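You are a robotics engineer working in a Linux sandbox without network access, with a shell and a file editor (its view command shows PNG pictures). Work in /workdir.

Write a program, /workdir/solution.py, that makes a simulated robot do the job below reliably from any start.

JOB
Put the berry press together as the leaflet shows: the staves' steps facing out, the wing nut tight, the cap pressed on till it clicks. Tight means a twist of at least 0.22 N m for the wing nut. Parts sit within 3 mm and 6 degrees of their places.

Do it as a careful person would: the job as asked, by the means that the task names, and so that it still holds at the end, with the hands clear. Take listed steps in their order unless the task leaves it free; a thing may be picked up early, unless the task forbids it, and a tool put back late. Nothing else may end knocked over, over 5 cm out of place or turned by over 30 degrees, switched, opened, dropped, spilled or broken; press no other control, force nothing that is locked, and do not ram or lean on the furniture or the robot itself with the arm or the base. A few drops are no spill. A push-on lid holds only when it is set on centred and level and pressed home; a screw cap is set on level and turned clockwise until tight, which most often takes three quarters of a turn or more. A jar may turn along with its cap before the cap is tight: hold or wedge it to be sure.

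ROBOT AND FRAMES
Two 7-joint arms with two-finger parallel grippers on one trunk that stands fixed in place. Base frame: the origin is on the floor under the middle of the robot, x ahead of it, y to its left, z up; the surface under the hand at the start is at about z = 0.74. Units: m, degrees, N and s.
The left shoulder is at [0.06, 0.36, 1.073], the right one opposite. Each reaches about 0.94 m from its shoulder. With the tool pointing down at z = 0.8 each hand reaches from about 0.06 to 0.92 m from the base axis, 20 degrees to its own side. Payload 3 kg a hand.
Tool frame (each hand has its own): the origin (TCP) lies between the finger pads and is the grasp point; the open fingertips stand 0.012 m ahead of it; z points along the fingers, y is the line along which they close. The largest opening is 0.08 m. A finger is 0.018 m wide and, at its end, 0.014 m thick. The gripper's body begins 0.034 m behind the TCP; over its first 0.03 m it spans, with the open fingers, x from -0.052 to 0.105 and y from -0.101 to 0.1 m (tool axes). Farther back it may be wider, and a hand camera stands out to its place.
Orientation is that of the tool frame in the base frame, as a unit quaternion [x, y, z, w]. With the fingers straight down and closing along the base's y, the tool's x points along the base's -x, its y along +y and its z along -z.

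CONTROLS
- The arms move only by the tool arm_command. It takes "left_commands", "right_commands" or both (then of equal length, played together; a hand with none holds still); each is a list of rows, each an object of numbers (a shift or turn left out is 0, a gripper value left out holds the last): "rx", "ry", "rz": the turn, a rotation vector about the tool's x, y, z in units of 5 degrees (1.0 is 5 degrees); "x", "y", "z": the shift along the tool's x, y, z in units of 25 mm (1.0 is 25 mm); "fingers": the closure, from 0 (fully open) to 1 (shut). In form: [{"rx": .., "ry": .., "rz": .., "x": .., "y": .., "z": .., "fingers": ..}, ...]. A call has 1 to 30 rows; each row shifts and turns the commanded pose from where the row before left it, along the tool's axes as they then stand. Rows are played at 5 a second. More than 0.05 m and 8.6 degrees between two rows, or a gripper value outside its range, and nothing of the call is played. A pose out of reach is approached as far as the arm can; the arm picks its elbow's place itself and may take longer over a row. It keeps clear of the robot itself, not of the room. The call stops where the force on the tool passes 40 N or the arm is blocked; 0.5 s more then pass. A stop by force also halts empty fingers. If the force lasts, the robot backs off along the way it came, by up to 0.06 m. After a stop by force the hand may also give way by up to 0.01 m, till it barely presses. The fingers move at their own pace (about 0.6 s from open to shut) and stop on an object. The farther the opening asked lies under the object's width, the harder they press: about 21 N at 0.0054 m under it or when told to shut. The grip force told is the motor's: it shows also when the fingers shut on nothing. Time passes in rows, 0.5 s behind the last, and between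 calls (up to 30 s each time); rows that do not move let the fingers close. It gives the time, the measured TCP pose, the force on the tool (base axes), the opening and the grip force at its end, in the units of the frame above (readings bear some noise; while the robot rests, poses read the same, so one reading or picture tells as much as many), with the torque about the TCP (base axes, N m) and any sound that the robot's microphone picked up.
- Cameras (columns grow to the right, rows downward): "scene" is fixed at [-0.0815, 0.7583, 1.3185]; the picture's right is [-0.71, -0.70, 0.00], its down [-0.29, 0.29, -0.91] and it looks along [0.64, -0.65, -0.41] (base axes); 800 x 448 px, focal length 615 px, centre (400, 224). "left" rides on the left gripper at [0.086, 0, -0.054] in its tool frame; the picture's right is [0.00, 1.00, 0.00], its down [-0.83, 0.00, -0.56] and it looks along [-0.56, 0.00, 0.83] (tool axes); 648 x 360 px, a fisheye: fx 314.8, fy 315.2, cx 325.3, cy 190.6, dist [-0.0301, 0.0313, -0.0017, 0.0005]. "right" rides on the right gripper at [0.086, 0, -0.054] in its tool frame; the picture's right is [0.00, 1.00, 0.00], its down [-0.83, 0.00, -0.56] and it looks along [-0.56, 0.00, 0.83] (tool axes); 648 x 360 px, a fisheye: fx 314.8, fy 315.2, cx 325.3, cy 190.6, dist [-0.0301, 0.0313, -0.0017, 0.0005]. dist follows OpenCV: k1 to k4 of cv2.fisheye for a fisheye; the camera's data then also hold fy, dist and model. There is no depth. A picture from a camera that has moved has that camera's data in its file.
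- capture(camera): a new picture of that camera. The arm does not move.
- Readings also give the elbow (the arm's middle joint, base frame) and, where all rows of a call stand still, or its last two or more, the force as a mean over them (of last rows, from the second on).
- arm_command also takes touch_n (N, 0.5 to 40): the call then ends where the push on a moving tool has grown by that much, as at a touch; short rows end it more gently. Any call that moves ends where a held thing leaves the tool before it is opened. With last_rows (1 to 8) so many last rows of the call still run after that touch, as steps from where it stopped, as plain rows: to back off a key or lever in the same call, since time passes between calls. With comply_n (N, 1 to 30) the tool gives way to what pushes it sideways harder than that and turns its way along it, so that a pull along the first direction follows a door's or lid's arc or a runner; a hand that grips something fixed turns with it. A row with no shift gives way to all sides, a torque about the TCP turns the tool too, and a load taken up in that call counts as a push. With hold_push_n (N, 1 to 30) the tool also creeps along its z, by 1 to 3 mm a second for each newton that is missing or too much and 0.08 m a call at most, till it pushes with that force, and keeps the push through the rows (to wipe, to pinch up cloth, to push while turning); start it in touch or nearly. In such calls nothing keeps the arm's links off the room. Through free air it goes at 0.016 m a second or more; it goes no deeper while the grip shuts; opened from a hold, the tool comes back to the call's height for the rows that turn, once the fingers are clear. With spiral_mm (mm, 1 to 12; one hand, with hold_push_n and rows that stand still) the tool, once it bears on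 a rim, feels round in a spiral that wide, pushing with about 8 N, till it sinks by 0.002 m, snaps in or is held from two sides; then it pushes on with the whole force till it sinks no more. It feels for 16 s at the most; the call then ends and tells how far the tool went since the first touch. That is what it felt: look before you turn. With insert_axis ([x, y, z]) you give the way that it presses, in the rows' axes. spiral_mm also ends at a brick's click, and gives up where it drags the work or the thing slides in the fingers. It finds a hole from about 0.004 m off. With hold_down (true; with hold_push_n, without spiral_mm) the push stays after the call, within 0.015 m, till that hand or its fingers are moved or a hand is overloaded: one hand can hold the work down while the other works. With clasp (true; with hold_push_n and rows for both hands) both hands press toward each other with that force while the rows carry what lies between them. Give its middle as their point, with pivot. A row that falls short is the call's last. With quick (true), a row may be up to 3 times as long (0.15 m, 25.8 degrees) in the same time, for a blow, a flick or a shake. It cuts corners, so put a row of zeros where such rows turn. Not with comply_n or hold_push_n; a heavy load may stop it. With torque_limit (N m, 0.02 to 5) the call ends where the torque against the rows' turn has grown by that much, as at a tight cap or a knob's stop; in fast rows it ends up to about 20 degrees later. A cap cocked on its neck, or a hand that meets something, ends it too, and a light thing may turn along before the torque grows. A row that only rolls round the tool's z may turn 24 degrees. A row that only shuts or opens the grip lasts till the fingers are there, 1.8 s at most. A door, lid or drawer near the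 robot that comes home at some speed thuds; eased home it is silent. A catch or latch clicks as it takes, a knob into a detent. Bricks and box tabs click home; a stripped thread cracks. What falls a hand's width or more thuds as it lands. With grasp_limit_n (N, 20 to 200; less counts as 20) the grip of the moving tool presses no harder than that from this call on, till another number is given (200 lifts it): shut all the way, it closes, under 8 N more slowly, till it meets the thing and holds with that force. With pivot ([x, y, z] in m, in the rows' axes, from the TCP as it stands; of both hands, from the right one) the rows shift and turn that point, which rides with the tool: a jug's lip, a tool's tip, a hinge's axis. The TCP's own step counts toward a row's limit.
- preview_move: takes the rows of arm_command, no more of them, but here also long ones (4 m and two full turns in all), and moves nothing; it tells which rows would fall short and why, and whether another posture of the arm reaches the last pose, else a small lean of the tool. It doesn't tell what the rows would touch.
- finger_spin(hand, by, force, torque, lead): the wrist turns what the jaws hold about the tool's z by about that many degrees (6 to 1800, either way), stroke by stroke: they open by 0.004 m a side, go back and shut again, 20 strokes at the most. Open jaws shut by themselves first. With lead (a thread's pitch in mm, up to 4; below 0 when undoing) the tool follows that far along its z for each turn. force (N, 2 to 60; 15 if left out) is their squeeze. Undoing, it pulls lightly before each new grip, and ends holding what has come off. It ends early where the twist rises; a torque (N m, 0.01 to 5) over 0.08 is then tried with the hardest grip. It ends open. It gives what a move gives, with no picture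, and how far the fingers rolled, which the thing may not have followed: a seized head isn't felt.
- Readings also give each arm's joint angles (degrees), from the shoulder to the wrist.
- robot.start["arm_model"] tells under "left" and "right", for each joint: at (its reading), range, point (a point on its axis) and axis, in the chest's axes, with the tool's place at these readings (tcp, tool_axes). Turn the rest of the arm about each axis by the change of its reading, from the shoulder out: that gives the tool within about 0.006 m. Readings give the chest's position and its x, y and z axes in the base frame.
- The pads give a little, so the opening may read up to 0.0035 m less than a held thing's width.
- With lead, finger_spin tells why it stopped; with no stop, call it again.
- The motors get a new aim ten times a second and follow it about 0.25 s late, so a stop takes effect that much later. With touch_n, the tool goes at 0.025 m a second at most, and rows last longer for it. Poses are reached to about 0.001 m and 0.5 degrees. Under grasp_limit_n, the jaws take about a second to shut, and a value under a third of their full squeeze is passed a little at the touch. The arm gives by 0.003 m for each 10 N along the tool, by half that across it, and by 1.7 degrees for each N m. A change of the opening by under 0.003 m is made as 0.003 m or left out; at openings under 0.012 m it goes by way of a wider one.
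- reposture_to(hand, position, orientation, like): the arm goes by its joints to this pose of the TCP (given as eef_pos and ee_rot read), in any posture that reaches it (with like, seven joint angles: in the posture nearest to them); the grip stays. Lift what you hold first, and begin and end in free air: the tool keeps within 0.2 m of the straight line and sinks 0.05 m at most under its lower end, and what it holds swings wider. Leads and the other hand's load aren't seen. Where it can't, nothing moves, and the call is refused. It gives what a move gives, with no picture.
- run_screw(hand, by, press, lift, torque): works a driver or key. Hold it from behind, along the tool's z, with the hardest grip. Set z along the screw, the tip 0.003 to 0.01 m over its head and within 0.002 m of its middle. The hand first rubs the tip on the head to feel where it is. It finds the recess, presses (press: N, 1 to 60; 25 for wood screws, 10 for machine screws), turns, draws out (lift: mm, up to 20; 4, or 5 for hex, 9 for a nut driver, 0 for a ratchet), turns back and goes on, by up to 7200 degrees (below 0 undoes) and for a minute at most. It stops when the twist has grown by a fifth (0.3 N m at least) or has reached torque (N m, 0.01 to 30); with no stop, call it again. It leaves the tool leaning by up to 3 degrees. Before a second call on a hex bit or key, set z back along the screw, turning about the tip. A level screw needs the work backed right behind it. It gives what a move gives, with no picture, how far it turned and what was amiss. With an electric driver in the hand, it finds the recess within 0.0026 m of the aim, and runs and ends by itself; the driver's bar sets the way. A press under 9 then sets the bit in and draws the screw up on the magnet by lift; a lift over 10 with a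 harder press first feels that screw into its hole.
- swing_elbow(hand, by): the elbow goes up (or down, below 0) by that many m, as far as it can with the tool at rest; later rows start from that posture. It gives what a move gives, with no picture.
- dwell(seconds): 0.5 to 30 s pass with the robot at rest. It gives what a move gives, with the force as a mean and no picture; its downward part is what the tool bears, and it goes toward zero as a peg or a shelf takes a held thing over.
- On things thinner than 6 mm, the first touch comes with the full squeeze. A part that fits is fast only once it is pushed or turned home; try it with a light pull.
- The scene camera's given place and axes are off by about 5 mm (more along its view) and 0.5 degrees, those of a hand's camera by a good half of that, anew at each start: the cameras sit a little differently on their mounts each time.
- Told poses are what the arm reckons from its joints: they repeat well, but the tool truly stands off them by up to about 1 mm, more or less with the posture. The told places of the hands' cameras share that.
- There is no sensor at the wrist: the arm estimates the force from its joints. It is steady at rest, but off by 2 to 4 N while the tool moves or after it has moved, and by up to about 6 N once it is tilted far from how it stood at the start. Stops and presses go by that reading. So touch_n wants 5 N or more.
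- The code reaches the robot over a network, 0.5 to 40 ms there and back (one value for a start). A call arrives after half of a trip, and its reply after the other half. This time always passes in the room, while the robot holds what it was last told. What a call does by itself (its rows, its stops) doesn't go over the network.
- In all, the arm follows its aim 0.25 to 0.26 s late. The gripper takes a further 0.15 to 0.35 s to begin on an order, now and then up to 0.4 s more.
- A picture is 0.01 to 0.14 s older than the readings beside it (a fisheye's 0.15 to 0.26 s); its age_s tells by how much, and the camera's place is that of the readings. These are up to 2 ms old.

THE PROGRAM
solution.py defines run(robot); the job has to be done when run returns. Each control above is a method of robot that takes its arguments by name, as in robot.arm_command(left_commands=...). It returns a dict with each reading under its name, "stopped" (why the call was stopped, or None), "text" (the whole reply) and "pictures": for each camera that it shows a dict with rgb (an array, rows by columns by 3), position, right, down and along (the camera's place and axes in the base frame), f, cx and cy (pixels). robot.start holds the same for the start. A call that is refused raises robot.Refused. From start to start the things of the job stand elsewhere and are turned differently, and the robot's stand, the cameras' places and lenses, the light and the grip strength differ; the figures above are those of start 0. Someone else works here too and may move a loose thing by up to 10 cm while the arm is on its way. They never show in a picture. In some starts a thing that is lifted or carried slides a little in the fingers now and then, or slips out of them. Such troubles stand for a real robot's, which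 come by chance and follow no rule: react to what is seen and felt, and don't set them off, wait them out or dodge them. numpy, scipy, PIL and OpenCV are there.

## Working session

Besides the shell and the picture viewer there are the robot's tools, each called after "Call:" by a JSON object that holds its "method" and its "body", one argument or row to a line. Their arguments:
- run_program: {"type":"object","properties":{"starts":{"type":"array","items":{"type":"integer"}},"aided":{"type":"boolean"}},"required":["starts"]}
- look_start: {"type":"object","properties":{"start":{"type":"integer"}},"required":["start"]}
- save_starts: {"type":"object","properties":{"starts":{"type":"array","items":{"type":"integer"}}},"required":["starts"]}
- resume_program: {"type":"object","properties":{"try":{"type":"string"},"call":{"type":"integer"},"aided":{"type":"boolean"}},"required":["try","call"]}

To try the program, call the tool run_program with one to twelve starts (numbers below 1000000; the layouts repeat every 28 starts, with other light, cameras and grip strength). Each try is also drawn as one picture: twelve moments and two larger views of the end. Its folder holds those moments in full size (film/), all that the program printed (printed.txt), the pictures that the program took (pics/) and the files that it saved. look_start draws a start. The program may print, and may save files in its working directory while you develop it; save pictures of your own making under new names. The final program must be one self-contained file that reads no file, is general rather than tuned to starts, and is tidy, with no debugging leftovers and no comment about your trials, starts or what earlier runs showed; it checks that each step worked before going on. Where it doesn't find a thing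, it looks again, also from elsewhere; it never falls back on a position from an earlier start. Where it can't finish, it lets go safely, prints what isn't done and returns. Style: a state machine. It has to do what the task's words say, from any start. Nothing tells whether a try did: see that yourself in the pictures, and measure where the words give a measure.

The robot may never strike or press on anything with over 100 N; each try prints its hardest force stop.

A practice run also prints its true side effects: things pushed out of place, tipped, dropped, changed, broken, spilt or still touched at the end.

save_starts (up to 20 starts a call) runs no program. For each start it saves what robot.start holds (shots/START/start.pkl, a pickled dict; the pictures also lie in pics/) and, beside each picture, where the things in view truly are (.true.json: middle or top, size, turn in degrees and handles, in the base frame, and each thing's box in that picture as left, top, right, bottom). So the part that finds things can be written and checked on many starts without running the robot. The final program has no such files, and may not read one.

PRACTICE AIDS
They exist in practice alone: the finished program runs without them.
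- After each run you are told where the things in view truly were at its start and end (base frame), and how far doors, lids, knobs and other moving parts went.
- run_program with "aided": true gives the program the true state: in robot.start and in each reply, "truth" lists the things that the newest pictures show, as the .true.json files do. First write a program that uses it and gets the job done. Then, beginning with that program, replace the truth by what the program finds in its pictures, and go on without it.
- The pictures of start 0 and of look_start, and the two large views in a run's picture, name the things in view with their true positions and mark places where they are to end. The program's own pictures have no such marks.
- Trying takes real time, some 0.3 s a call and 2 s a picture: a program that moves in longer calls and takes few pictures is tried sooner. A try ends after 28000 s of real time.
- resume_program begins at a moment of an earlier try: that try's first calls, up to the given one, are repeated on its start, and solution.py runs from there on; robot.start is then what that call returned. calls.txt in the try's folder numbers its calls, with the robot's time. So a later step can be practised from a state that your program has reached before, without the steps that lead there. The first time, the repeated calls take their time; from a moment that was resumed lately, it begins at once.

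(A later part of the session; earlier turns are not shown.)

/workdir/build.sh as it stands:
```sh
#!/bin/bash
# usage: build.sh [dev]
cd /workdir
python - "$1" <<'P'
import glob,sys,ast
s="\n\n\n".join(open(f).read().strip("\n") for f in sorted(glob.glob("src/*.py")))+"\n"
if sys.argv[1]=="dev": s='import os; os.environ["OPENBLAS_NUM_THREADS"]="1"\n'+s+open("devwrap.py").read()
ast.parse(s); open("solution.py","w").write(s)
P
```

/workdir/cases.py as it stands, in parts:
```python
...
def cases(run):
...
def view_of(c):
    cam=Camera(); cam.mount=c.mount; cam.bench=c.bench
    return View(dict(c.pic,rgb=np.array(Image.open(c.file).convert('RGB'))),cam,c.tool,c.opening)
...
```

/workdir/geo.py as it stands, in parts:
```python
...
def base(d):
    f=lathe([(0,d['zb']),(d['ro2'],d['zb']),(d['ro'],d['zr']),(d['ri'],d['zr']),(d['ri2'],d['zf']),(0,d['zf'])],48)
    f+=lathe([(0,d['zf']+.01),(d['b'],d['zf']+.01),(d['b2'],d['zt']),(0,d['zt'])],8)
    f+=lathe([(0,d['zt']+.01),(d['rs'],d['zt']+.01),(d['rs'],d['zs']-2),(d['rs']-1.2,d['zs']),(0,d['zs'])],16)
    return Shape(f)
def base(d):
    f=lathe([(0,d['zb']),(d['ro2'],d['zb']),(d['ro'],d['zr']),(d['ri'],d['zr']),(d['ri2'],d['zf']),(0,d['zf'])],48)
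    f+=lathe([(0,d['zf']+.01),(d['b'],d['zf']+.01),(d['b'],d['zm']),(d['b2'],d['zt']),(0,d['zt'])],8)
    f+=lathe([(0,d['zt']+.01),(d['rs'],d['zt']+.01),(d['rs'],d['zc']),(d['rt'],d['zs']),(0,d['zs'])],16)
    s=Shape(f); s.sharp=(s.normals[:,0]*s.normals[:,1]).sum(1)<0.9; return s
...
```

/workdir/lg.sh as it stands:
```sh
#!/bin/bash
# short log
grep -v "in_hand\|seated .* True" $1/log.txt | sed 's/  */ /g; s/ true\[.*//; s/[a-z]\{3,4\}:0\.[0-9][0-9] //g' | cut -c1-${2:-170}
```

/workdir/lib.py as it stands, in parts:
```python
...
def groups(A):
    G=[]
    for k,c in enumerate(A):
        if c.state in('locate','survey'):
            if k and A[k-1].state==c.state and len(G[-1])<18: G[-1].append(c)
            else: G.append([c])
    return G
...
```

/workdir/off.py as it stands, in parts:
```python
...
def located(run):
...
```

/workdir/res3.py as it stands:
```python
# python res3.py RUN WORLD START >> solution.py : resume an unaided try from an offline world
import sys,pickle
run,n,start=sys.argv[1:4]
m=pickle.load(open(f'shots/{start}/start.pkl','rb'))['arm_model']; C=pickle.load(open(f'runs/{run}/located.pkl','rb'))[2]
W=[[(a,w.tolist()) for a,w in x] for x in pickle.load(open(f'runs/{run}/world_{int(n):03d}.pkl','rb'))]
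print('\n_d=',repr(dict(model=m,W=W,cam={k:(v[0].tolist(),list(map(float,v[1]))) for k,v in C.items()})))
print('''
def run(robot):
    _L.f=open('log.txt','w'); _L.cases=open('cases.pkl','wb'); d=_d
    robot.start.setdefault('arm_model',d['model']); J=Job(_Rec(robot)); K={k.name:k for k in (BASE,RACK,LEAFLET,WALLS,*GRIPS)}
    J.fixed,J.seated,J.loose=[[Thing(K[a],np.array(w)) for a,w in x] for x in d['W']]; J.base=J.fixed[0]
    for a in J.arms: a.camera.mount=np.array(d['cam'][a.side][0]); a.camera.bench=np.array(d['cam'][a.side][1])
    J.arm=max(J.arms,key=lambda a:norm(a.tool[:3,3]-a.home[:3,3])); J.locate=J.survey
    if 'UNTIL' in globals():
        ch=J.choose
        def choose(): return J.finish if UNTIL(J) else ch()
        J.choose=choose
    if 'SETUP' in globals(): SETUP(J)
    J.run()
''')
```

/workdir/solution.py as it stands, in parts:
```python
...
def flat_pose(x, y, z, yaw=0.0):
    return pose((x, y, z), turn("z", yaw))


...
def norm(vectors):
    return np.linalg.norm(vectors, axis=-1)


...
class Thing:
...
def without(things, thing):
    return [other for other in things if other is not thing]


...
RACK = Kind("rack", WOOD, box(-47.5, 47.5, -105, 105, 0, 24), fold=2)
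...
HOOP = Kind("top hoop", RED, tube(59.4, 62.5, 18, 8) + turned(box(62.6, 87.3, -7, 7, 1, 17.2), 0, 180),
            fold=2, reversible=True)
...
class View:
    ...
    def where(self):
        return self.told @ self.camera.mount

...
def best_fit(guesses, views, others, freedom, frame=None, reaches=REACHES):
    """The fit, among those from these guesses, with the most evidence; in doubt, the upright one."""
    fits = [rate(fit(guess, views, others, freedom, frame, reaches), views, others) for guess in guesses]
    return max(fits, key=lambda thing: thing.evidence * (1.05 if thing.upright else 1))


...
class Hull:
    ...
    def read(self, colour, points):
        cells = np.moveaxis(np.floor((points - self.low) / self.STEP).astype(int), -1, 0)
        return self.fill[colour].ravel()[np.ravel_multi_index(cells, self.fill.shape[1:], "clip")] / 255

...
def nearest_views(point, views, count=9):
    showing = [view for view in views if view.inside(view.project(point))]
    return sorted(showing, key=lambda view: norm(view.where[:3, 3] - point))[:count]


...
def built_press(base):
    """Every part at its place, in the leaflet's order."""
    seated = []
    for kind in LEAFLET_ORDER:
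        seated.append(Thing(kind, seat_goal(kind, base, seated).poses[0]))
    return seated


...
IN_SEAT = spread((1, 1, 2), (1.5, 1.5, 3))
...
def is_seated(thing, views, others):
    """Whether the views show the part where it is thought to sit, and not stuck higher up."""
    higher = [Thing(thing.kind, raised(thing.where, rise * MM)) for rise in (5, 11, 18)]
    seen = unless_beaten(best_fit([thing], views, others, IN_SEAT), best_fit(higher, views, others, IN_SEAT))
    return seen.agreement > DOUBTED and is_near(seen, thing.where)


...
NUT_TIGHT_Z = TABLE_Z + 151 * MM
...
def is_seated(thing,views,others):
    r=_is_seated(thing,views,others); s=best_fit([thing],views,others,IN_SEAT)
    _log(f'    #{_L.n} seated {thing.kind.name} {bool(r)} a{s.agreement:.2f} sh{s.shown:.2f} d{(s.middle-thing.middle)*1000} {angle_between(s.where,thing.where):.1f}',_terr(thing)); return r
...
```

Call:
{"method": "run_program", "body": {
  "starts": [120,121,122,123,124,125],
  "aided": true
}}

```text
start 120: the program ran to its end; ended at 1239 s after 536 calls; force stops 0; side effects: none; picture: runs/046_start120/film.png
truly, at the start (base frame, m): socket ring middle [0.492, -0.224, 0.752], turned 84.0 degrees; oak stave middle [0.632, 0.063, 0.787], turned 99.0 degrees; oak stave middle [0.658, 0.337, 0.787], turned 175.0 degrees; oak stave middle [0.514, 0.003, 0.787], turned 134.0 degrees; oak stave middle [0.482, 0.064, 0.787], turned 177.0 degrees; oak stave middle [0.837, 0.059, 0.787], turned -155.0 degrees; oak stave middle [0.633, 0.115, 0.787], turned -173.0 degrees; oak stave middle [0.913, 0.257, 0.787], turned 56.0 degrees; oak stave middle [0.632, 0.406, 0.787], turned 141.0 degrees; top hoop middle [0.718, -0.301, 0.749], turned -119.0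 degrees; pressing plate middle [0.505, 0.315, 0.766], turned 83.0 degrees; spacer block middle [0.83, 0.134, 0.752], turned -26.0 degrees; spacer block middle [0.611, 0.249, 0.752], turned 111.0 degrees; thrust washer middle [0.819, -0.091, 0.744], turned 32.0 degrees; wing nut middle [0.752, -0.461, 0.75], turned 102.0 degrees; spindle cap middle [0.453, -0.386, 0.749], turned 100.0 degrees
truly, at the end (base frame, m): socket ring middle [0.68, -0.049, 0.787], turned 135.0 degrees; oak stave middle [0.625, -0.049, 0.827], turned 180.0 degrees; oak stave middle [0.68, 0.006, 0.827], turned 90.0 degrees; oak stave middle [0.735, -0.049, 0.827], turned 0.0 degrees; oak stave middle [0.641, -0.01, 0.827], turned 135.0 degrees; oak stave middle [0.641, -0.089, 0.826], turned -135.0 degrees; oak stave middle [0.719, -0.089, 0.826], turned -46.0 degrees; oak stave middle [0.719, -0.01, 0.827], turned 45.0 degrees; oak stave middle [0.68, -0.105, 0.826], turned -89.0 degrees; top hoop middle [0.681, -0.051, 0.861], turned -91.0 degrees; pressing plate middle [0.505, 0.315, 0.766], turned 83.0 degrees; spacer block middle [0.83, 0.134, 0.752], turned -26.0 degrees; spacer block middle [0.611, 0.249, 0.752], turned 111.0 degrees; thrust washer middle [0.805, -0.151, 0.744], turned 32.0 degrees; wing nut middle [0.752, -0.461, 0.75], turned 102.0 degrees; spindle cap middle [0.453, -0.386, 0.749], turned 100.0 degrees
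carry: the part slipped out of the fingers
line_up: the part slipped out of the fingers
try_again: the stave won't go in
NOT DONE: pressing plate not on, spacer not on, spacer not on, washer not on, wing nut not on, cap not on, wing nut not tight, cap not clicked home

start 121: the program ran to its end; ended at 895 s after 377 calls; force stops 0; side effects: none; picture: runs/046_start121/film.png
truly, at the start (base frame, m): socket ring middle [0.5, -0.1, 0.752], turned 144.0 degrees; oak stave middle [0.888, 0.334, 0.787], turned 48.0 degrees; oak stave middle [0.771, 0.03, 0.787], turned -141.0 degrees; oak stave middle [0.715, 0.05, 0.787], turned -110.0 degrees; oak stave middle [0.632, -0.198, 0.787], turned 42.0 degrees; oak stave middle [0.746, 0.353, 0.787], turned -64.0 degrees; oak stave middle [0.893, 0.236, 0.787], turned -140.0 degrees; oak stave middle [0.612, 0.115, 0.787], turned 31.0 degrees; oak stave middle [0.714, -0.15, 0.787], turned 112.0 degrees; top hoop middle [0.705, -0.314, 0.749], turned 12.0 degrees; pressing plate middle [0.516, 0.083, 0.766], turned 17.0 degrees; spacer block middle [0.639, 0.22, 0.752], turned -80.0 degrees; spacer block middle [0.557, 0.302, 0.752], turned 43.0 degrees; thrust washer middle [0.741, -0.441, 0.744], turned 163.0 degrees; wing nut middle [0.556, -0.44, 0.75], turned -60.0 degrees; spindle cap middle [0.541, -0.523, 0.749], turned -141.0 degrees
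truly, at the end (base frame, m): socket ring middle [0.68, -0.05, 0.787], turned 135.0 degrees; oak stave middle [0.624, -0.051, 0.827], turned -180.0 degrees; oak stave middle [0.68, -0.106, 0.826], turned -90.0 degrees; oak stave middle [0.735, -0.05, 0.826], turned 0.0 degrees; oak stave middle [0.641, -0.011, 0.827], turned 135.0 degrees; oak stave middle [0.719, -0.09, 0.826], turned -45.0 degrees; oak stave middle [0.64, -0.09, 0.826], turned -135.0 degrees; oak stave middle [0.719, -0.011, 0.826], turned 45.0 degrees; oak stave middle [0.679, 0.005, 0.827], turned 90.0 degrees; top hoop middle [0.681, -0.051, 0.861], turned 90.0 degrees; pressing plate middle [0.516, 0.083, 0.766], turned 17.0 degrees; spacer block middle [0.639, 0.22, 0.752], turned -80.0 degrees; spacer block middle [0.557, 0.302, 0.752], turned 43.0 degrees; thrust washer middle [0.741, -0.441, 0.744], turned 163.0 degrees; wing nut middle [0.556, -0.44, 0.75], turned -60.0 degrees; spindle cap middle [0.541, -0.523, 0.749], turned -141.0 degrees
carry: sabotage
NOT DONE: pressing plate not on, spacer not on, spacer not on, washer not on, wing nut not on, cap not on, wing nut not tight, cap not clicked home

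start 122: the program ran to its end; ended at 1193 s after 507 calls; force stops 0; side effects: none; picture: runs/046_start122/film.png
truly, at the start (base frame, m): socket ring middle [0.439, -0.005, 0.752], turned -116.0 degrees; oak stave middle [0.623, 0.165, 0.787], turned 123.0 degrees; oak stave middle [0.807, 0.283, 0.787], turned 10.0 degrees; oak stave middle [0.637, 0.477, 0.787], turned -23.0 degrees; oak stave middle [0.559, 0.087, 0.787], turned -106.0 degrees; oak stave middle [0.889, 0.392, 0.787], turned 164.0 degrees; oak stave middle [0.808, 0.122, 0.787], turned -132.0 degrees; oak stave middle [0.762, -0.054, 0.787], turned -13.0 degrees; oak stave middle [0.831, 0.002, 0.787], turned -115.0 degrees; top hoop middle [0.828, -0.255, 0.749], turned -11.0 degrees; pressing plate middle [0.603, 0.341, 0.766], turned -5.0 degrees; spacer block middle [0.412, 0.288, 0.752], turned -72.0 degrees; spacer block middle [0.743, 0.485, 0.752], turned 33.0 degrees; thrust washer middle [0.571, -0.3, 0.744], turned -121.0 degrees; wing nut middle [0.489, -0.266, 0.75], turned -76.0 degrees; spindle cap middle [0.425, -0.376, 0.749], turned -54.0 degrees
truly, at the end (base frame, m): socket ring middle [0.68, 0.05, 0.787], turned -90.0 degrees; oak stave middle [0.679, 0.105, 0.827], turned 90.0 degrees; oak stave middle [0.641, 0.01, 0.826], turned -135.0 degrees; oak stave middle [0.735, 0.05, 0.826], turned 0.0 degrees; oak stave middle [0.718, 0.089, 0.826], turned 46.0 degrees; oak stave middle [0.64, 0.089, 0.827], turned 136.0 degrees; oak stave middle [0.624, 0.049, 0.826], turned -180.0 degrees; oak stave middle [0.719, 0.011, 0.826], turned -44.0 degrees; oak stave middle [0.68, -0.006, 0.826], turned -90.0 degrees; top hoop middle [0.68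, 0.049, 0.861], turned 90.0 degrees; pressing plate middle [0.603, 0.341, 0.766], turned -5.0 degrees; spacer block middle [0.412, 0.288, 0.752], turned -72.0 degrees; spacer block middle [0.743, 0.485, 0.752], turned 33.0 degrees; thrust washer middle [0.571, -0.3, 0.744], turned -121.0 degrees; wing nut middle [0.489, -0.266, 0.75], turned -76.0 degrees; spindle cap middle [0.425, -0.376, 0.749], turned -54.0 degrees
carry: sabotage
NOT DONE: pressing plate not on, spacer not on, spacer not on, washer not on, wing nut not on, cap not on, wing nut not tight, cap not clicked home

start 123: the program ran to its end; ended at 1300 s after 567 calls; force stops 0; side effects: none; picture: runs/046_start123/film.png
truly, at the start (base frame, m): socket ring middle [0.447, -0.206, 0.752], turned -173.0 degrees; oak stave middle [0.845, 0.314, 0.787], turned -24.0 degrees; oak stave middle [0.572, 0.312, 0.787], turned 86.0 degrees; oak stave middle [0.791, -0.04, 0.787], turned -3.0 degrees; oak stave middle [0.558, 0.257, 0.787], turned 137.0 degrees; oak stave middle [0.838, 0.102, 0.787], turned 115.0 degrees; oak stave middle [0.464, -0.061, 0.787], turned 74.0 degrees; oak stave middle [0.706, 0.351, 0.787], turned -139.0 degrees; oak stave middle [0.647, 0.284, 0.787], turned -85.0 degrees; top hoop middle [0.486, -0.596, 0.749], turned 92.0 degrees; pressing plate middle [0.46, 0.105, 0.766], turned 103.0 degrees; spacer block middle [0.553, -0.028, 0.752], turned -63.0 degrees; spacer block middle [0.626, 0.164, 0.752], turned -21.0 degrees; thrust washer middle [0.704, -0.336, 0.744], turned -142.0 degrees; wing nut middle [0.652, -0.272, 0.75], turned 178.0 degrees; spindle cap middle [0.775, -0.436, 0.749], turned -70.0 degrees
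truly, at the end (base frame, m): socket ring middle [0.68, -0.099, 0.787], turned -90.0 degrees; oak stave middle [0.625, -0.099, 0.826], turned 180.0 degrees; oak stave middle [0.641, -0.06, 0.826], turned 135.0 degrees; oak stave middle [0.736, -0.099, 0.826], turned 0.0 degrees; oak stave middle [0.68, -0.154, 0.827], turned -90.0 degrees; oak stave middle [0.68, -0.044, 0.826], turned 90.0 degrees; oak stave middle [0.719, -0.139, 0.826], turned -44.0 degrees; oak stave middle [0.642, -0.138, 0.827], turned -135.0 degrees; oak stave middle [0.719, -0.06, 0.826], turned 45.0 degrees; top hoop middle [0.68, -0.1, 0.861], turned -90.0 degrees; pressing plate middle [0.46, 0.105, 0.766], turned 103.0 degrees; spacer block middle [0.553, -0.028, 0.752], turned -63.0 degrees; spacer block middle [0.626, 0.164, 0.752], turned -21.0 degrees; thrust washer middle [0.704, -0.336, 0.744], turned -142.0 degrees; wing nut middle [0.652, -0.272, 0.75], turned 178.0 degrees; spindle cap middle [0.775, -0.436, 0.749], turned -70.0 degrees
carry: the part slipped out of the fingers
carry: sabotage
grasp: the fingers didn't close on the top hoop
NOT DONE: pressing plate not on, spacer not on, spacer not on, washer not on, wing nut not on, cap not on, wing nut not tight, cap not clicked home

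start 124: the program ran to its end; ended at 1211 s after 516 calls; force stops 0; side effects: none; picture: runs/046_start124/film.png
truly, at the start (base frame, m): socket ring middle [0.634, -0.147, 0.752], turned -2.0 degrees; oak stave middle [0.826, 0.117, 0.745], turned 1.0 degrees; oak stave middle [0.733, 0.143, 0.787], turned -141.0 degrees; oak stave middle [0.472, 0.088, 0.787], turned -5.0 degrees; oak stave middle [0.774, -0.087, 0.787], turned -172.0 degrees; oak stave middle [0.563, 0.337, 0.787], turned 86.0 degrees; oak stave middle [0.416, 0.225, 0.787], turned 61.0 degrees; oak stave middle [0.536, 0.02, 0.787], turned 95.0 degrees; oak stave middle [0.826, 0.358, 0.787], turned -154.0 degrees; top hoop middle [0.909, -0.319, 0.749], turned -154.0 degrees; pressing plate middle [0.584, 0.168, 0.766], turned 30.0 degrees; spacer block middle [0.901, 0.387, 0.752], turned 42.0 degrees; spacer block middle [0.563, 0.402, 0.752], turned 56.0 degrees; thrust washer middle [0.472, -0.269, 0.744], turned 144.0 degrees; wing nut middle [0.409, -0.026, 0.75], turned -178.0 degrees; spindle cap middle [0.585, -0.281, 0.749], turned -39.0 degrees
truly, at the end (base frame, m): socket ring middle [0.679, 0.05, 0.787], turned -180.0 degrees; oak stave middle [0.64, 0.089, 0.826], turned 135.0 degrees; oak stave middle [0.718, 0.089, 0.826], turned 45.0 degrees; oak stave middle [0.735, 0.05, 0.826], turned 0.0 degrees; oak stave middle [0.68, -0.006, 0.826], turned -90.0 degrees; oak stave middle [0.624, 0.049, 0.826], turned -179.0 degrees; oak stave middle [0.64, 0.01, 0.826], turned -135.0 degrees; oak stave middle [0.719, 0.011, 0.826], turned -45.0 degrees; oak stave middle [0.679, 0.105, 0.826], turned 90.0 degrees; top hoop middle [0.68, 0.049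, 0.861], turned -90.0 degrees; pressing plate middle [0.584, 0.168, 0.766], turned 30.0 degrees; spacer block middle [0.901, 0.387, 0.752], turned 42.0 degrees; spacer block middle [0.563, 0.402, 0.752], turned 56.0 degrees; thrust washer middle [0.472, -0.269, 0.744], turned 144.0 degrees; wing nut middle [0.409, -0.026, 0.75], turned -178.0 degrees; spindle cap middle [0.585, -0.281, 0.749], turned -39.0 degrees
carry: sabotage
NOT DONE: pressing plate not on, spacer not on, spacer not on, washer not on, wing nut not on, cap not on, wing nut not tight, cap not clicked home

start 125: the program ran to its end; ended at 836 s after 358 calls; force stops 0; side effects: none; picture: runs/046_start125/film.png
truly, at the start (base frame, m): socket ring middle [0.581, -0.369, 0.752], turned -46.0 degrees; oak stave middle [0.676, 0.39, 0.787], turned -114.0 degrees; oak stave middle [0.88, 0.278, 0.787], turned -159.0 degrees; oak stave middle [0.564, -0.011, 0.787], turned -167.0 degrees; oak stave middle [0.635, 0.199, 0.787], turned -161.0 degrees; oak stave middle [0.658, 0.342, 0.787], turned -26.0 degrees; oak stave middle [0.801, 0.321, 0.787], turned 2.0 degrees; oak stave middle [0.807, -0.191, 0.787], turned 44.0 degrees; oak stave middle [0.622, 0.035, 0.787], turned 83.0 degrees; top hoop middle [0.939, -0.372, 0.749], turned 170.0 degrees; pressing plate middle [0.45, -0.085, 0.766], turned 170.0 degrees; spacer block middle [0.554, 0.184, 0.752], turned -76.0 degrees; spacer block middle [0.57, 0.325, 0.752], turned -61.0 degrees; thrust washer middle [0.606, -0.544, 0.744], turned 171.0 degrees; wing nut middle [0.77, -0.559, 0.75], turned -152.0 degrees; spindle cap middle [0.6, -0.224, 0.749], turned -124.0 degrees
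truly, at the end (base frame, m): socket ring middle [0.68, -0.1, 0.787], turned 0.0 degrees; oak stave middle [0.625, -0.099, 0.826], turned -179.0 degrees; oak stave middle [0.68, -0.044, 0.826], turned 90.0 degrees; oak stave middle [0.68, -0.155, 0.826], turned -90.0 degrees; oak stave middle [0.641, -0.139, 0.826], turned -135.0 degrees; oak stave middle [0.719, -0.139, 0.826], turned -45.0 degrees; oak stave middle [0.641, -0.06, 0.826], turned 135.0 degrees; oak stave middle [0.736, -0.099, 0.826], turned 0.0 degrees; oak stave middle [0.719, -0.06, 0.826], turned 45.0 degrees; top hoop middle [0.681, -0.1, 0.861], turned 90.0 degrees; pressing plate middle [0.45, -0.085, 0.766], turned 170.0 degrees; spacer block middle [0.554, 0.184, 0.752], turned -76.0 degrees; spacer block middle [0.57, 0.325, 0.752], turned -61.0 degrees; thrust washer middle [0.606, -0.544, 0.744], turned 171.0 degrees; wing nut middle [0.77, -0.559, 0.75], turned -152.0 degrees; spindle cap middle [0.6, -0.224, 0.749], turned -124.0 degrees
carry: the part slipped out of the fingers
carry: the part slipped out of the fingers
NOT DONE: pressing plate not on, spacer not on, spacer not on, washer not on, wing nut not on, cap not on, wing nut not tight, cap not clicked home
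```

```bash
cd /workdir; for s in 120 121 122 123 124 125; do echo "== $s $(grep -c STAGE runs/046_start$s/log.txt) staged, $(grep -c DRAG runs/046_start$s/log.txt) drags: $(grep 'centre_hoop' runs/046_start$s/log.txt | sed 's/.*slides/s/; s/ e\[.*true/ /' | tr '\n' ' ')"; grep -A4 SABOTAGE runs/046_start$s/log.txt | head -1; grep take_stock runs/046_start$s/log.txt | grep -o 'stav:[0-9.]*([^)]*)' | tr -s ' ' | tr '\n' ' ' | cut -c1-330; echo; done; ./lg.sh runs/046_start120 150 | grep -v "approach\|grasp \|survey\|recover" | sed -n 4,48p | cut -c1-135
```

```text
== 120 4 staged, 1 drags: s0 [681. -51. 861.] 
stav:0.72([630.2 481.1 757.1] tilt90) stav:0.67([537.4 176.8 757.1] tilt90) stav:0.74([502. 124.8 757.1] tilt90) stav:0.77([500.8 85.7 757.1] tilt90) 

== 121 2 staged, 0 drags: s0 [681. -51. 861.] 
  SABOTAGE 4 [-41.9 -15.7   0. ] thud
stav:0.74([701.1 -72.8 812.5] tilt77) stav:0.78([699.9 -65.9 811.6] tilt77) stav:0.73([ 479. -278.8 757.1] tilt90) 

== 122 4 staged, 0 drags: s0 [680.  49. 861.] 
  SABOTAGE 6 [20.6 15.1  0. ] thud
stav:0.57([701.1 50. 831. ] tilt14) stav:0.65([701.3 50. 830.6] tilt15) stav:0.65([701.3 50.2 830.9] tilt15) stav:0.66([701.3 50. 830.7] tilt14) stav:0.65([701.4 50. 831. ] tilt15) 

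== 123 3 staged, 1 drags: s1 [ 679. -102.  861.] s1 [ 680. -100.  861.] 
  SABOTAGE 6 [-31.3 -17.3   0. ] thud
stav:0.73([773.1 299.1 745.5] tilt90) stav:0.70([679.6 453.8 745.5] tilt90) stav:0.83([ 790.9 -193.6 745.5] tilt90) stav:0.82([ 528.6 -376.5 745.5] tilt90) 

== 124 3 staged, 2 drags: s0 [680.  49. 861.] 
  SABOTAGE 5 [29.2 -9.6  0. ] thud
stav:0.82([825.3 117.1 745.5] tilt90) stav:0.73([785.1 161.4 745.5] tilt90) stav:0.83([845.7 -23.1 745.5] tilt90) stav:0.83([845.8 -23.3 745.5] tilt90) stav:0.85([ 718.4 -187.2 745.5] tilt90) stav:0.85([ 529.5 -124.3 745.5] tilt90) 

== 125 1 staged, 0 drags: s0 [ 681. -100.  861.] 
stav:0.68([758.2 356.8 757.1] tilt90) stav:0.77([405.1 274.2 757.1] tilt90) 

 drag #49 t123.5 
 take_stock #87 t182.1 top :0.65 cap:0.53
choose #87 t182.1 socket ring [ 492.2 -224.6 752. ] right w18 l40 z21 c8.3 cpu4.3
choose #103 t247.6 stave [913.2 256.2 787.5] left w8 l24 z98 c7.1 cpu1.1
choose #120 t282.2 stave [837.4 58.8 787.5] left w34 l24 z92 c2.8 cpu1.4
choose #135 t317.0 stave [480.8 63.7 787.5] right w34 l0 z92 c0.8 cpu2.4
choose #152 t356.5 stave [631.8 115.7 787.5] right w34 l0 z92 c1.4 cpu3.7
 # 162 the force on the tool changed by as much as [719.3 -87.8 888.7] F [-1.0, -0.4, 1.4] T [-0.06, -0.15, 0.1] op 0.0332
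 try_again #163 t391.3 
 # 167 the force on the tool changed by as much as [719.3 -86.3 889.1] F [-0.5, 0.1, 1.9] T [-0.14, -0.1, -0.04] op 0.0332
 try_again #168 t399.2 
choose #176 t409.7 stave [656.8 337.6 787.5] left w34 l0 z98 c3.3 cpu6.2
choose #193 t449.6 stave [512.9 2.3 787.5] right w34 l0 z98 c3.4 cpu8.2
choose #210 t495.7 stave [631.7 63. 787.5] left w34 l0 z98 c3.4 cpu5.3
choose #228 t538.1 stave [630.7 407.1 787.5] left w8 l0 z98 c5.2 cpu5.8
 # 234 the held thing left the tool; the commanded [631.9 406. 953.4] F [1.2, 0.7, 1.7] T [-0.22, 0.42, 0.19] op 0.0
carry #234 t557.5 FAILED Slip the part slipped out of the fingers
 take_stock #272 t615.1 top :0.62 stav:0.72([630.2 481.1 757.1] tilt90) cap:0.53
choose #272 t615.1 stave STAGE [630.2 481.1 757.1] left w11 l60 z47 c10.0 cpu2.9
 # 282 the held thing left the tool; the commanded [504.6 124.8 878.9] F [-0.4, 0.7, 1.7] T [-0.28, 0.13, 0.27] op 0.0
line_up #282 t669.5 FAILED Slip the part slipped out of the fingers
 take_stock #324 t741.4 top :0.63 stav:0.67([537.4 176.8 757.1] tilt90) cap:0.52
choose #324 t741.4 stave STAGE [537.4 176.8 757.1] right w11 l90 z62 c13.3 cpu5.1
 take_stock #374 t856.0 top :0.64 stav:0.74([502. 124.8 757.1] tilt90) cap:0.53
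choose #374 t856.0 stave STAGE [502. 124.8 757.1] left w11 l60 z62 c9.0 cpu5.2
 # 383 the force on the tool changed by as much as [504.3 124.7 842. ] F [-0.3, 2.7, 0.9] T [-0.34, 0.02, 0.06] op 0.0064
 try_again #384 t909.9 
 # 386 the force on the tool changed by as much as [504.1 124.2 841.7] F [-3.2, 3.5, 1.0] T [-0.61, -0.19, -0.12] op 0.0066
 try_again #387 t914.2 
 # 389 the force on the tool changed by as much as [504. 125.3 841.4] F [-3.0, 1.3, 1.8] T [-0.23, -0.05, -0.13] op 0.0066
 try_again #390 t918.4 
 # 392 the force on the tool changed by as much as [504.3 123.4 841.3] F [-2.6, 1.7, 1.1] T [-0.23, 0.01, -0.12] op 0.0066
 try_again #393 t922.8 
 # 395 the force on the tool changed by as much as [503.9 124.7 841.3] F [-3.1, 1.2, 2.3] T [-0.39, 0.04, -0.02] op 0.0066
 try_again #396 t927.0 
 # 398 the force on the tool changed by as much as [504.4 124.8 841. ] F [-1.2, 3.8, 2.4] T [-0.54, 0.04, -0.16] op 0.0066
 try_again #399 t931.4 
 # 401 the force on the tool changed by as much as [504.2 124.5 841. ] F [-0.2, 2.7, 3.0] T [-0.42, 0.04, 0.03] op 0.0066
 try_again #402 t935.7 
 # 404 the force on the tool changed by as much as [503.5 124.7 840.6] F [-1.8, 2.4, 1.8] T [-0.23, -0.05, -0.01] op 0.0066
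try_again #405 t940.1 FAILED Mishap the stave won't go in
 take_stock #449 t1018.8 top :0.65 stav:0.77([500.8 85.7 757.1] tilt90) cap:0.52
choose #449 t1018.8 stave STAGE [500.8 85.7 757.1] left w8 l45 z92 c7.4 cpu5.6
 take_stock #503 t1142.7 top :0.65 cap:0.55
choose #503 t1142.7 stave [404.6 -1.6 787.5] right w34 l0 z98 c3.3 cpu8.0
```

```bash
cd /workdir; cat > t50.py <<'E'
exec(open('lib.py').read())
out=[]
for d in sorted(glob.glob('runs/029_*')+glob.glob('runs/03[012]_*')):
    if not os.path.exists(d+'/cases.pkl'): continue
    for G in groups(cases(d[5:])):
        c=G[-1]
        if c.state!='survey' or len(G)<12 or not any(n=='top hoop' for n,_ in c.seated): continue
        T=[Thing(KIND[n],w) for n,w in c.fixed+c.seated]; h=[t for t in T if t.kind is HOOP][0]
        V=nearest_views(h.middle,[view_of(x) for x in G],5); s=best_fit([h],V,without(T,h),IN_SEAT)
        out.append(f'{"T" if is_seated(h,V,without(T,h)) else "F"+d[5:]+":"+str(c.n)} {s.agreement:.2f}/{norm(s.middle-h.middle)*1000:.1f}')
print(len(out),' | '.join(out))
E
timeout 560 python t50.py
cat > t51.py <<'E'
exec(open('off.py').read())
run='041_start217'; J=located(run); B=built_press(J.base); B[14].where=flat_pose(*J.base.where[:2,3],NUT_TIGHT_Z,-159)
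pickle.dump([[(t.kind.name,t.where) for t in x] for x in(J.fixed,B,[t for t in J.loose if t.kind is RACK])],open(f'runs/{run}/world_999.pkl','wb'))
E
python t51.py; ./build.sh dev; python res3.py 041_start217 999 215 >> solution.py; echo "def SETUP(J): J.tight=J.clicked=True; J.locate=J.centre_hoop" >> solution.py
```

```text
30 T 0.69/1.3 | T 0.70/1.1 | T 0.69/1.0 | T 0.64/1.2 | T 0.66/1.5 | T 0.66/1.6 | T 0.67/1.3 | T 0.62/0.7 | T 0.64/1.5 | T 0.63/1.0 | T 0.63/0.7 | T 0.63/1.0 | T 0.74/1.9 | T 0.71/0.5 | T 0.71/2.1 | T 0.67/2.1 | T 0.62/1.6 | T 0.69/1.4 | T 0.69/1.6 | T 0.71/1.7 | T 0.72/1.4 | T 0.72/1.9 | T 0.77/1.9 | T 0.78/1.9 | T 0.74/1.9 | T 0.75/1.8 | T 0.74/1.4 | T 0.75/1.9 | T 0.76/1.9 | T 0.66/2.3
```

Call:
{"method": "resume_program", "body": {
  "try": "runs/041_start217",
  "call": 519,
  "aided": true
}}

```text
start 217: the program ran to its end; ended at 1240 s after 13 calls; force stops 0; side effects: none; picture: runs/047_start217/film.png
truly, at the start (base frame, m): socket ring middle [0.647, -0.46, 0.752], turned -62.0 degrees; oak stave middle [0.563, 0.355, 0.787], turned 95.0 degrees; oak stave middle [0.843, 0.279, 0.787], turned -81.0 degrees; oak stave middle [0.813, 0.084, 0.787], turned 42.0 degrees; oak stave middle [0.949, 0.337, 0.787], turned 179.0 degrees; oak stave middle [0.738, 0.129, 0.787], turned 92.0 degrees; oak stave middle [0.827, 0.161, 0.787], turned 17.0 degrees; oak stave middle [0.42, 0.161, 0.787], turned 15.0 degrees; oak stave middle [0.477, 0.058, 0.787], turned -1.0 degrees; top hoop middle [0.663, -0.157, 0.749], turned 16.0 degrees; pressing plate middle [0.599, 0.163, 0.766], turned 80.0 degrees; spacer block middle [0.605, 0.301, 0.752], turned 96.0 degrees; spacer block middle [0.498, 0.485,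 0.752], turned -11.0 degrees; thrust washer middle [0.691, -0.305, 0.744], turned 67.0 degrees; wing nut middle [0.524, -0.292, 0.75], turned 32.0 degrees; spindle cap middle [0.511, -0.109, 0.749], turned -102.0 degrees
truly, at the end (base frame, m): socket ring middle [0.68, 0.0, 0.787], turned -1.0 degrees; oak stave middle [0.641, 0.04, 0.826], turned 134.0 degrees; oak stave middle [0.625, 0.001, 0.826], turned 179.0 degrees; oak stave middle [0.68, -0.055, 0.826], turned -91.0 degrees; oak stave middle [0.681, 0.055, 0.827], turned 89.0 degrees; oak stave middle [0.64, -0.038, 0.826], turned -136.0 degrees; oak stave middle [0.736, 0.0, 0.826], turned 0.0 degrees; oak stave middle [0.72, 0.039, 0.826], turned 44.0 degrees; oak stave middle [0.719, -0.039, 0.826], turned -46.0 degrees; top hoop middle [0.68, 0.0, 0.861], turned 90.0 degrees; pressing plate middle [0.68, 0.0, 0.809], turned 75.0 degrees; spacer block middle [0.68, -0.001, 0.871], turned 63.0 degrees; spacer block middle [0.68, -0.001, 0.847], turned -43.0 degrees; thrust washer middle [0.68, 0.001, 0.887], turned 81.0 degrees; wing nut middle [0.68, 0.0, 0.901], turned -159.0 degrees; spindle cap middle [0.68, 0.0, 0.922], turned -116.0 degrees
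The press is together.
```

```bash
cd /workdir; ./build.sh; cp -r src src_047; cp solution.py final_047.py; python - <<'E'
import re,ast
s=open('solution.py').read(); L=s.splitlines()
print(len(L),'long:',[(i+1,len(l)) for i,l in enumerate(L) if len(l)>120])
t=ast.parse(s); names=set()
for n in ast.walk(t):
    if isinstance(n,(ast.FunctionDef,ast.ClassDef)): names.add(n.name)
for n in t.body:
    if isinstance(n,ast.Assign):
        for x in ast.walk(n.targets[0]):
            if isinstance(x,ast.Name): names.add(x.id)
print('unused:',[n for n in names if len(re.findall(r'\b'+n+r'\b',s))<2 and not n.startswith('__')])
print('suspect:',re.findall(r'\bopen\(|pickle|truth|_L\b|sabot|\btrial[s]? run',s))
E
diff final_041.py solution.py | grep '^>' | cut -c3- | sed -n 1,200p | awk 'length>0' | wc -l; sed -n 1,16p solution.py; grep -n -A22 "def errands" solution.py | cut -d- -f2- | head -8
```

```text
2100 long: []
unused: []
suspect: []
79
"""Puts the berry press together as its leaflet shows.

The hand cameras are calibrated on the press's base, and every part is found by fitting its shape to the pictures.
A state machine takes the parts in the leaflet's order: find, pick, carry, fit, check.
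"""
import itertools
import re

import cv2
import numpy as np
from scipy import ndimage
from scipy.spatial import cKDTree
from scipy.spatial.transform import Rotation

MM = 0.001
TABLE_Z = 0.74
1751:    def errands(self, kind):
        """Pairs of a thing and a way to deal with it, the most pressing first.

        A thing that the growing press would shut in goes first. One that can't go straight on is set down for a better
        grip, or else dragged into the open, or else its neighbours are moved away.
        """
        def ways(thing):
            gaps = {other: norm(thing.middle - other.middle) for other in without(movable, thing)}
```

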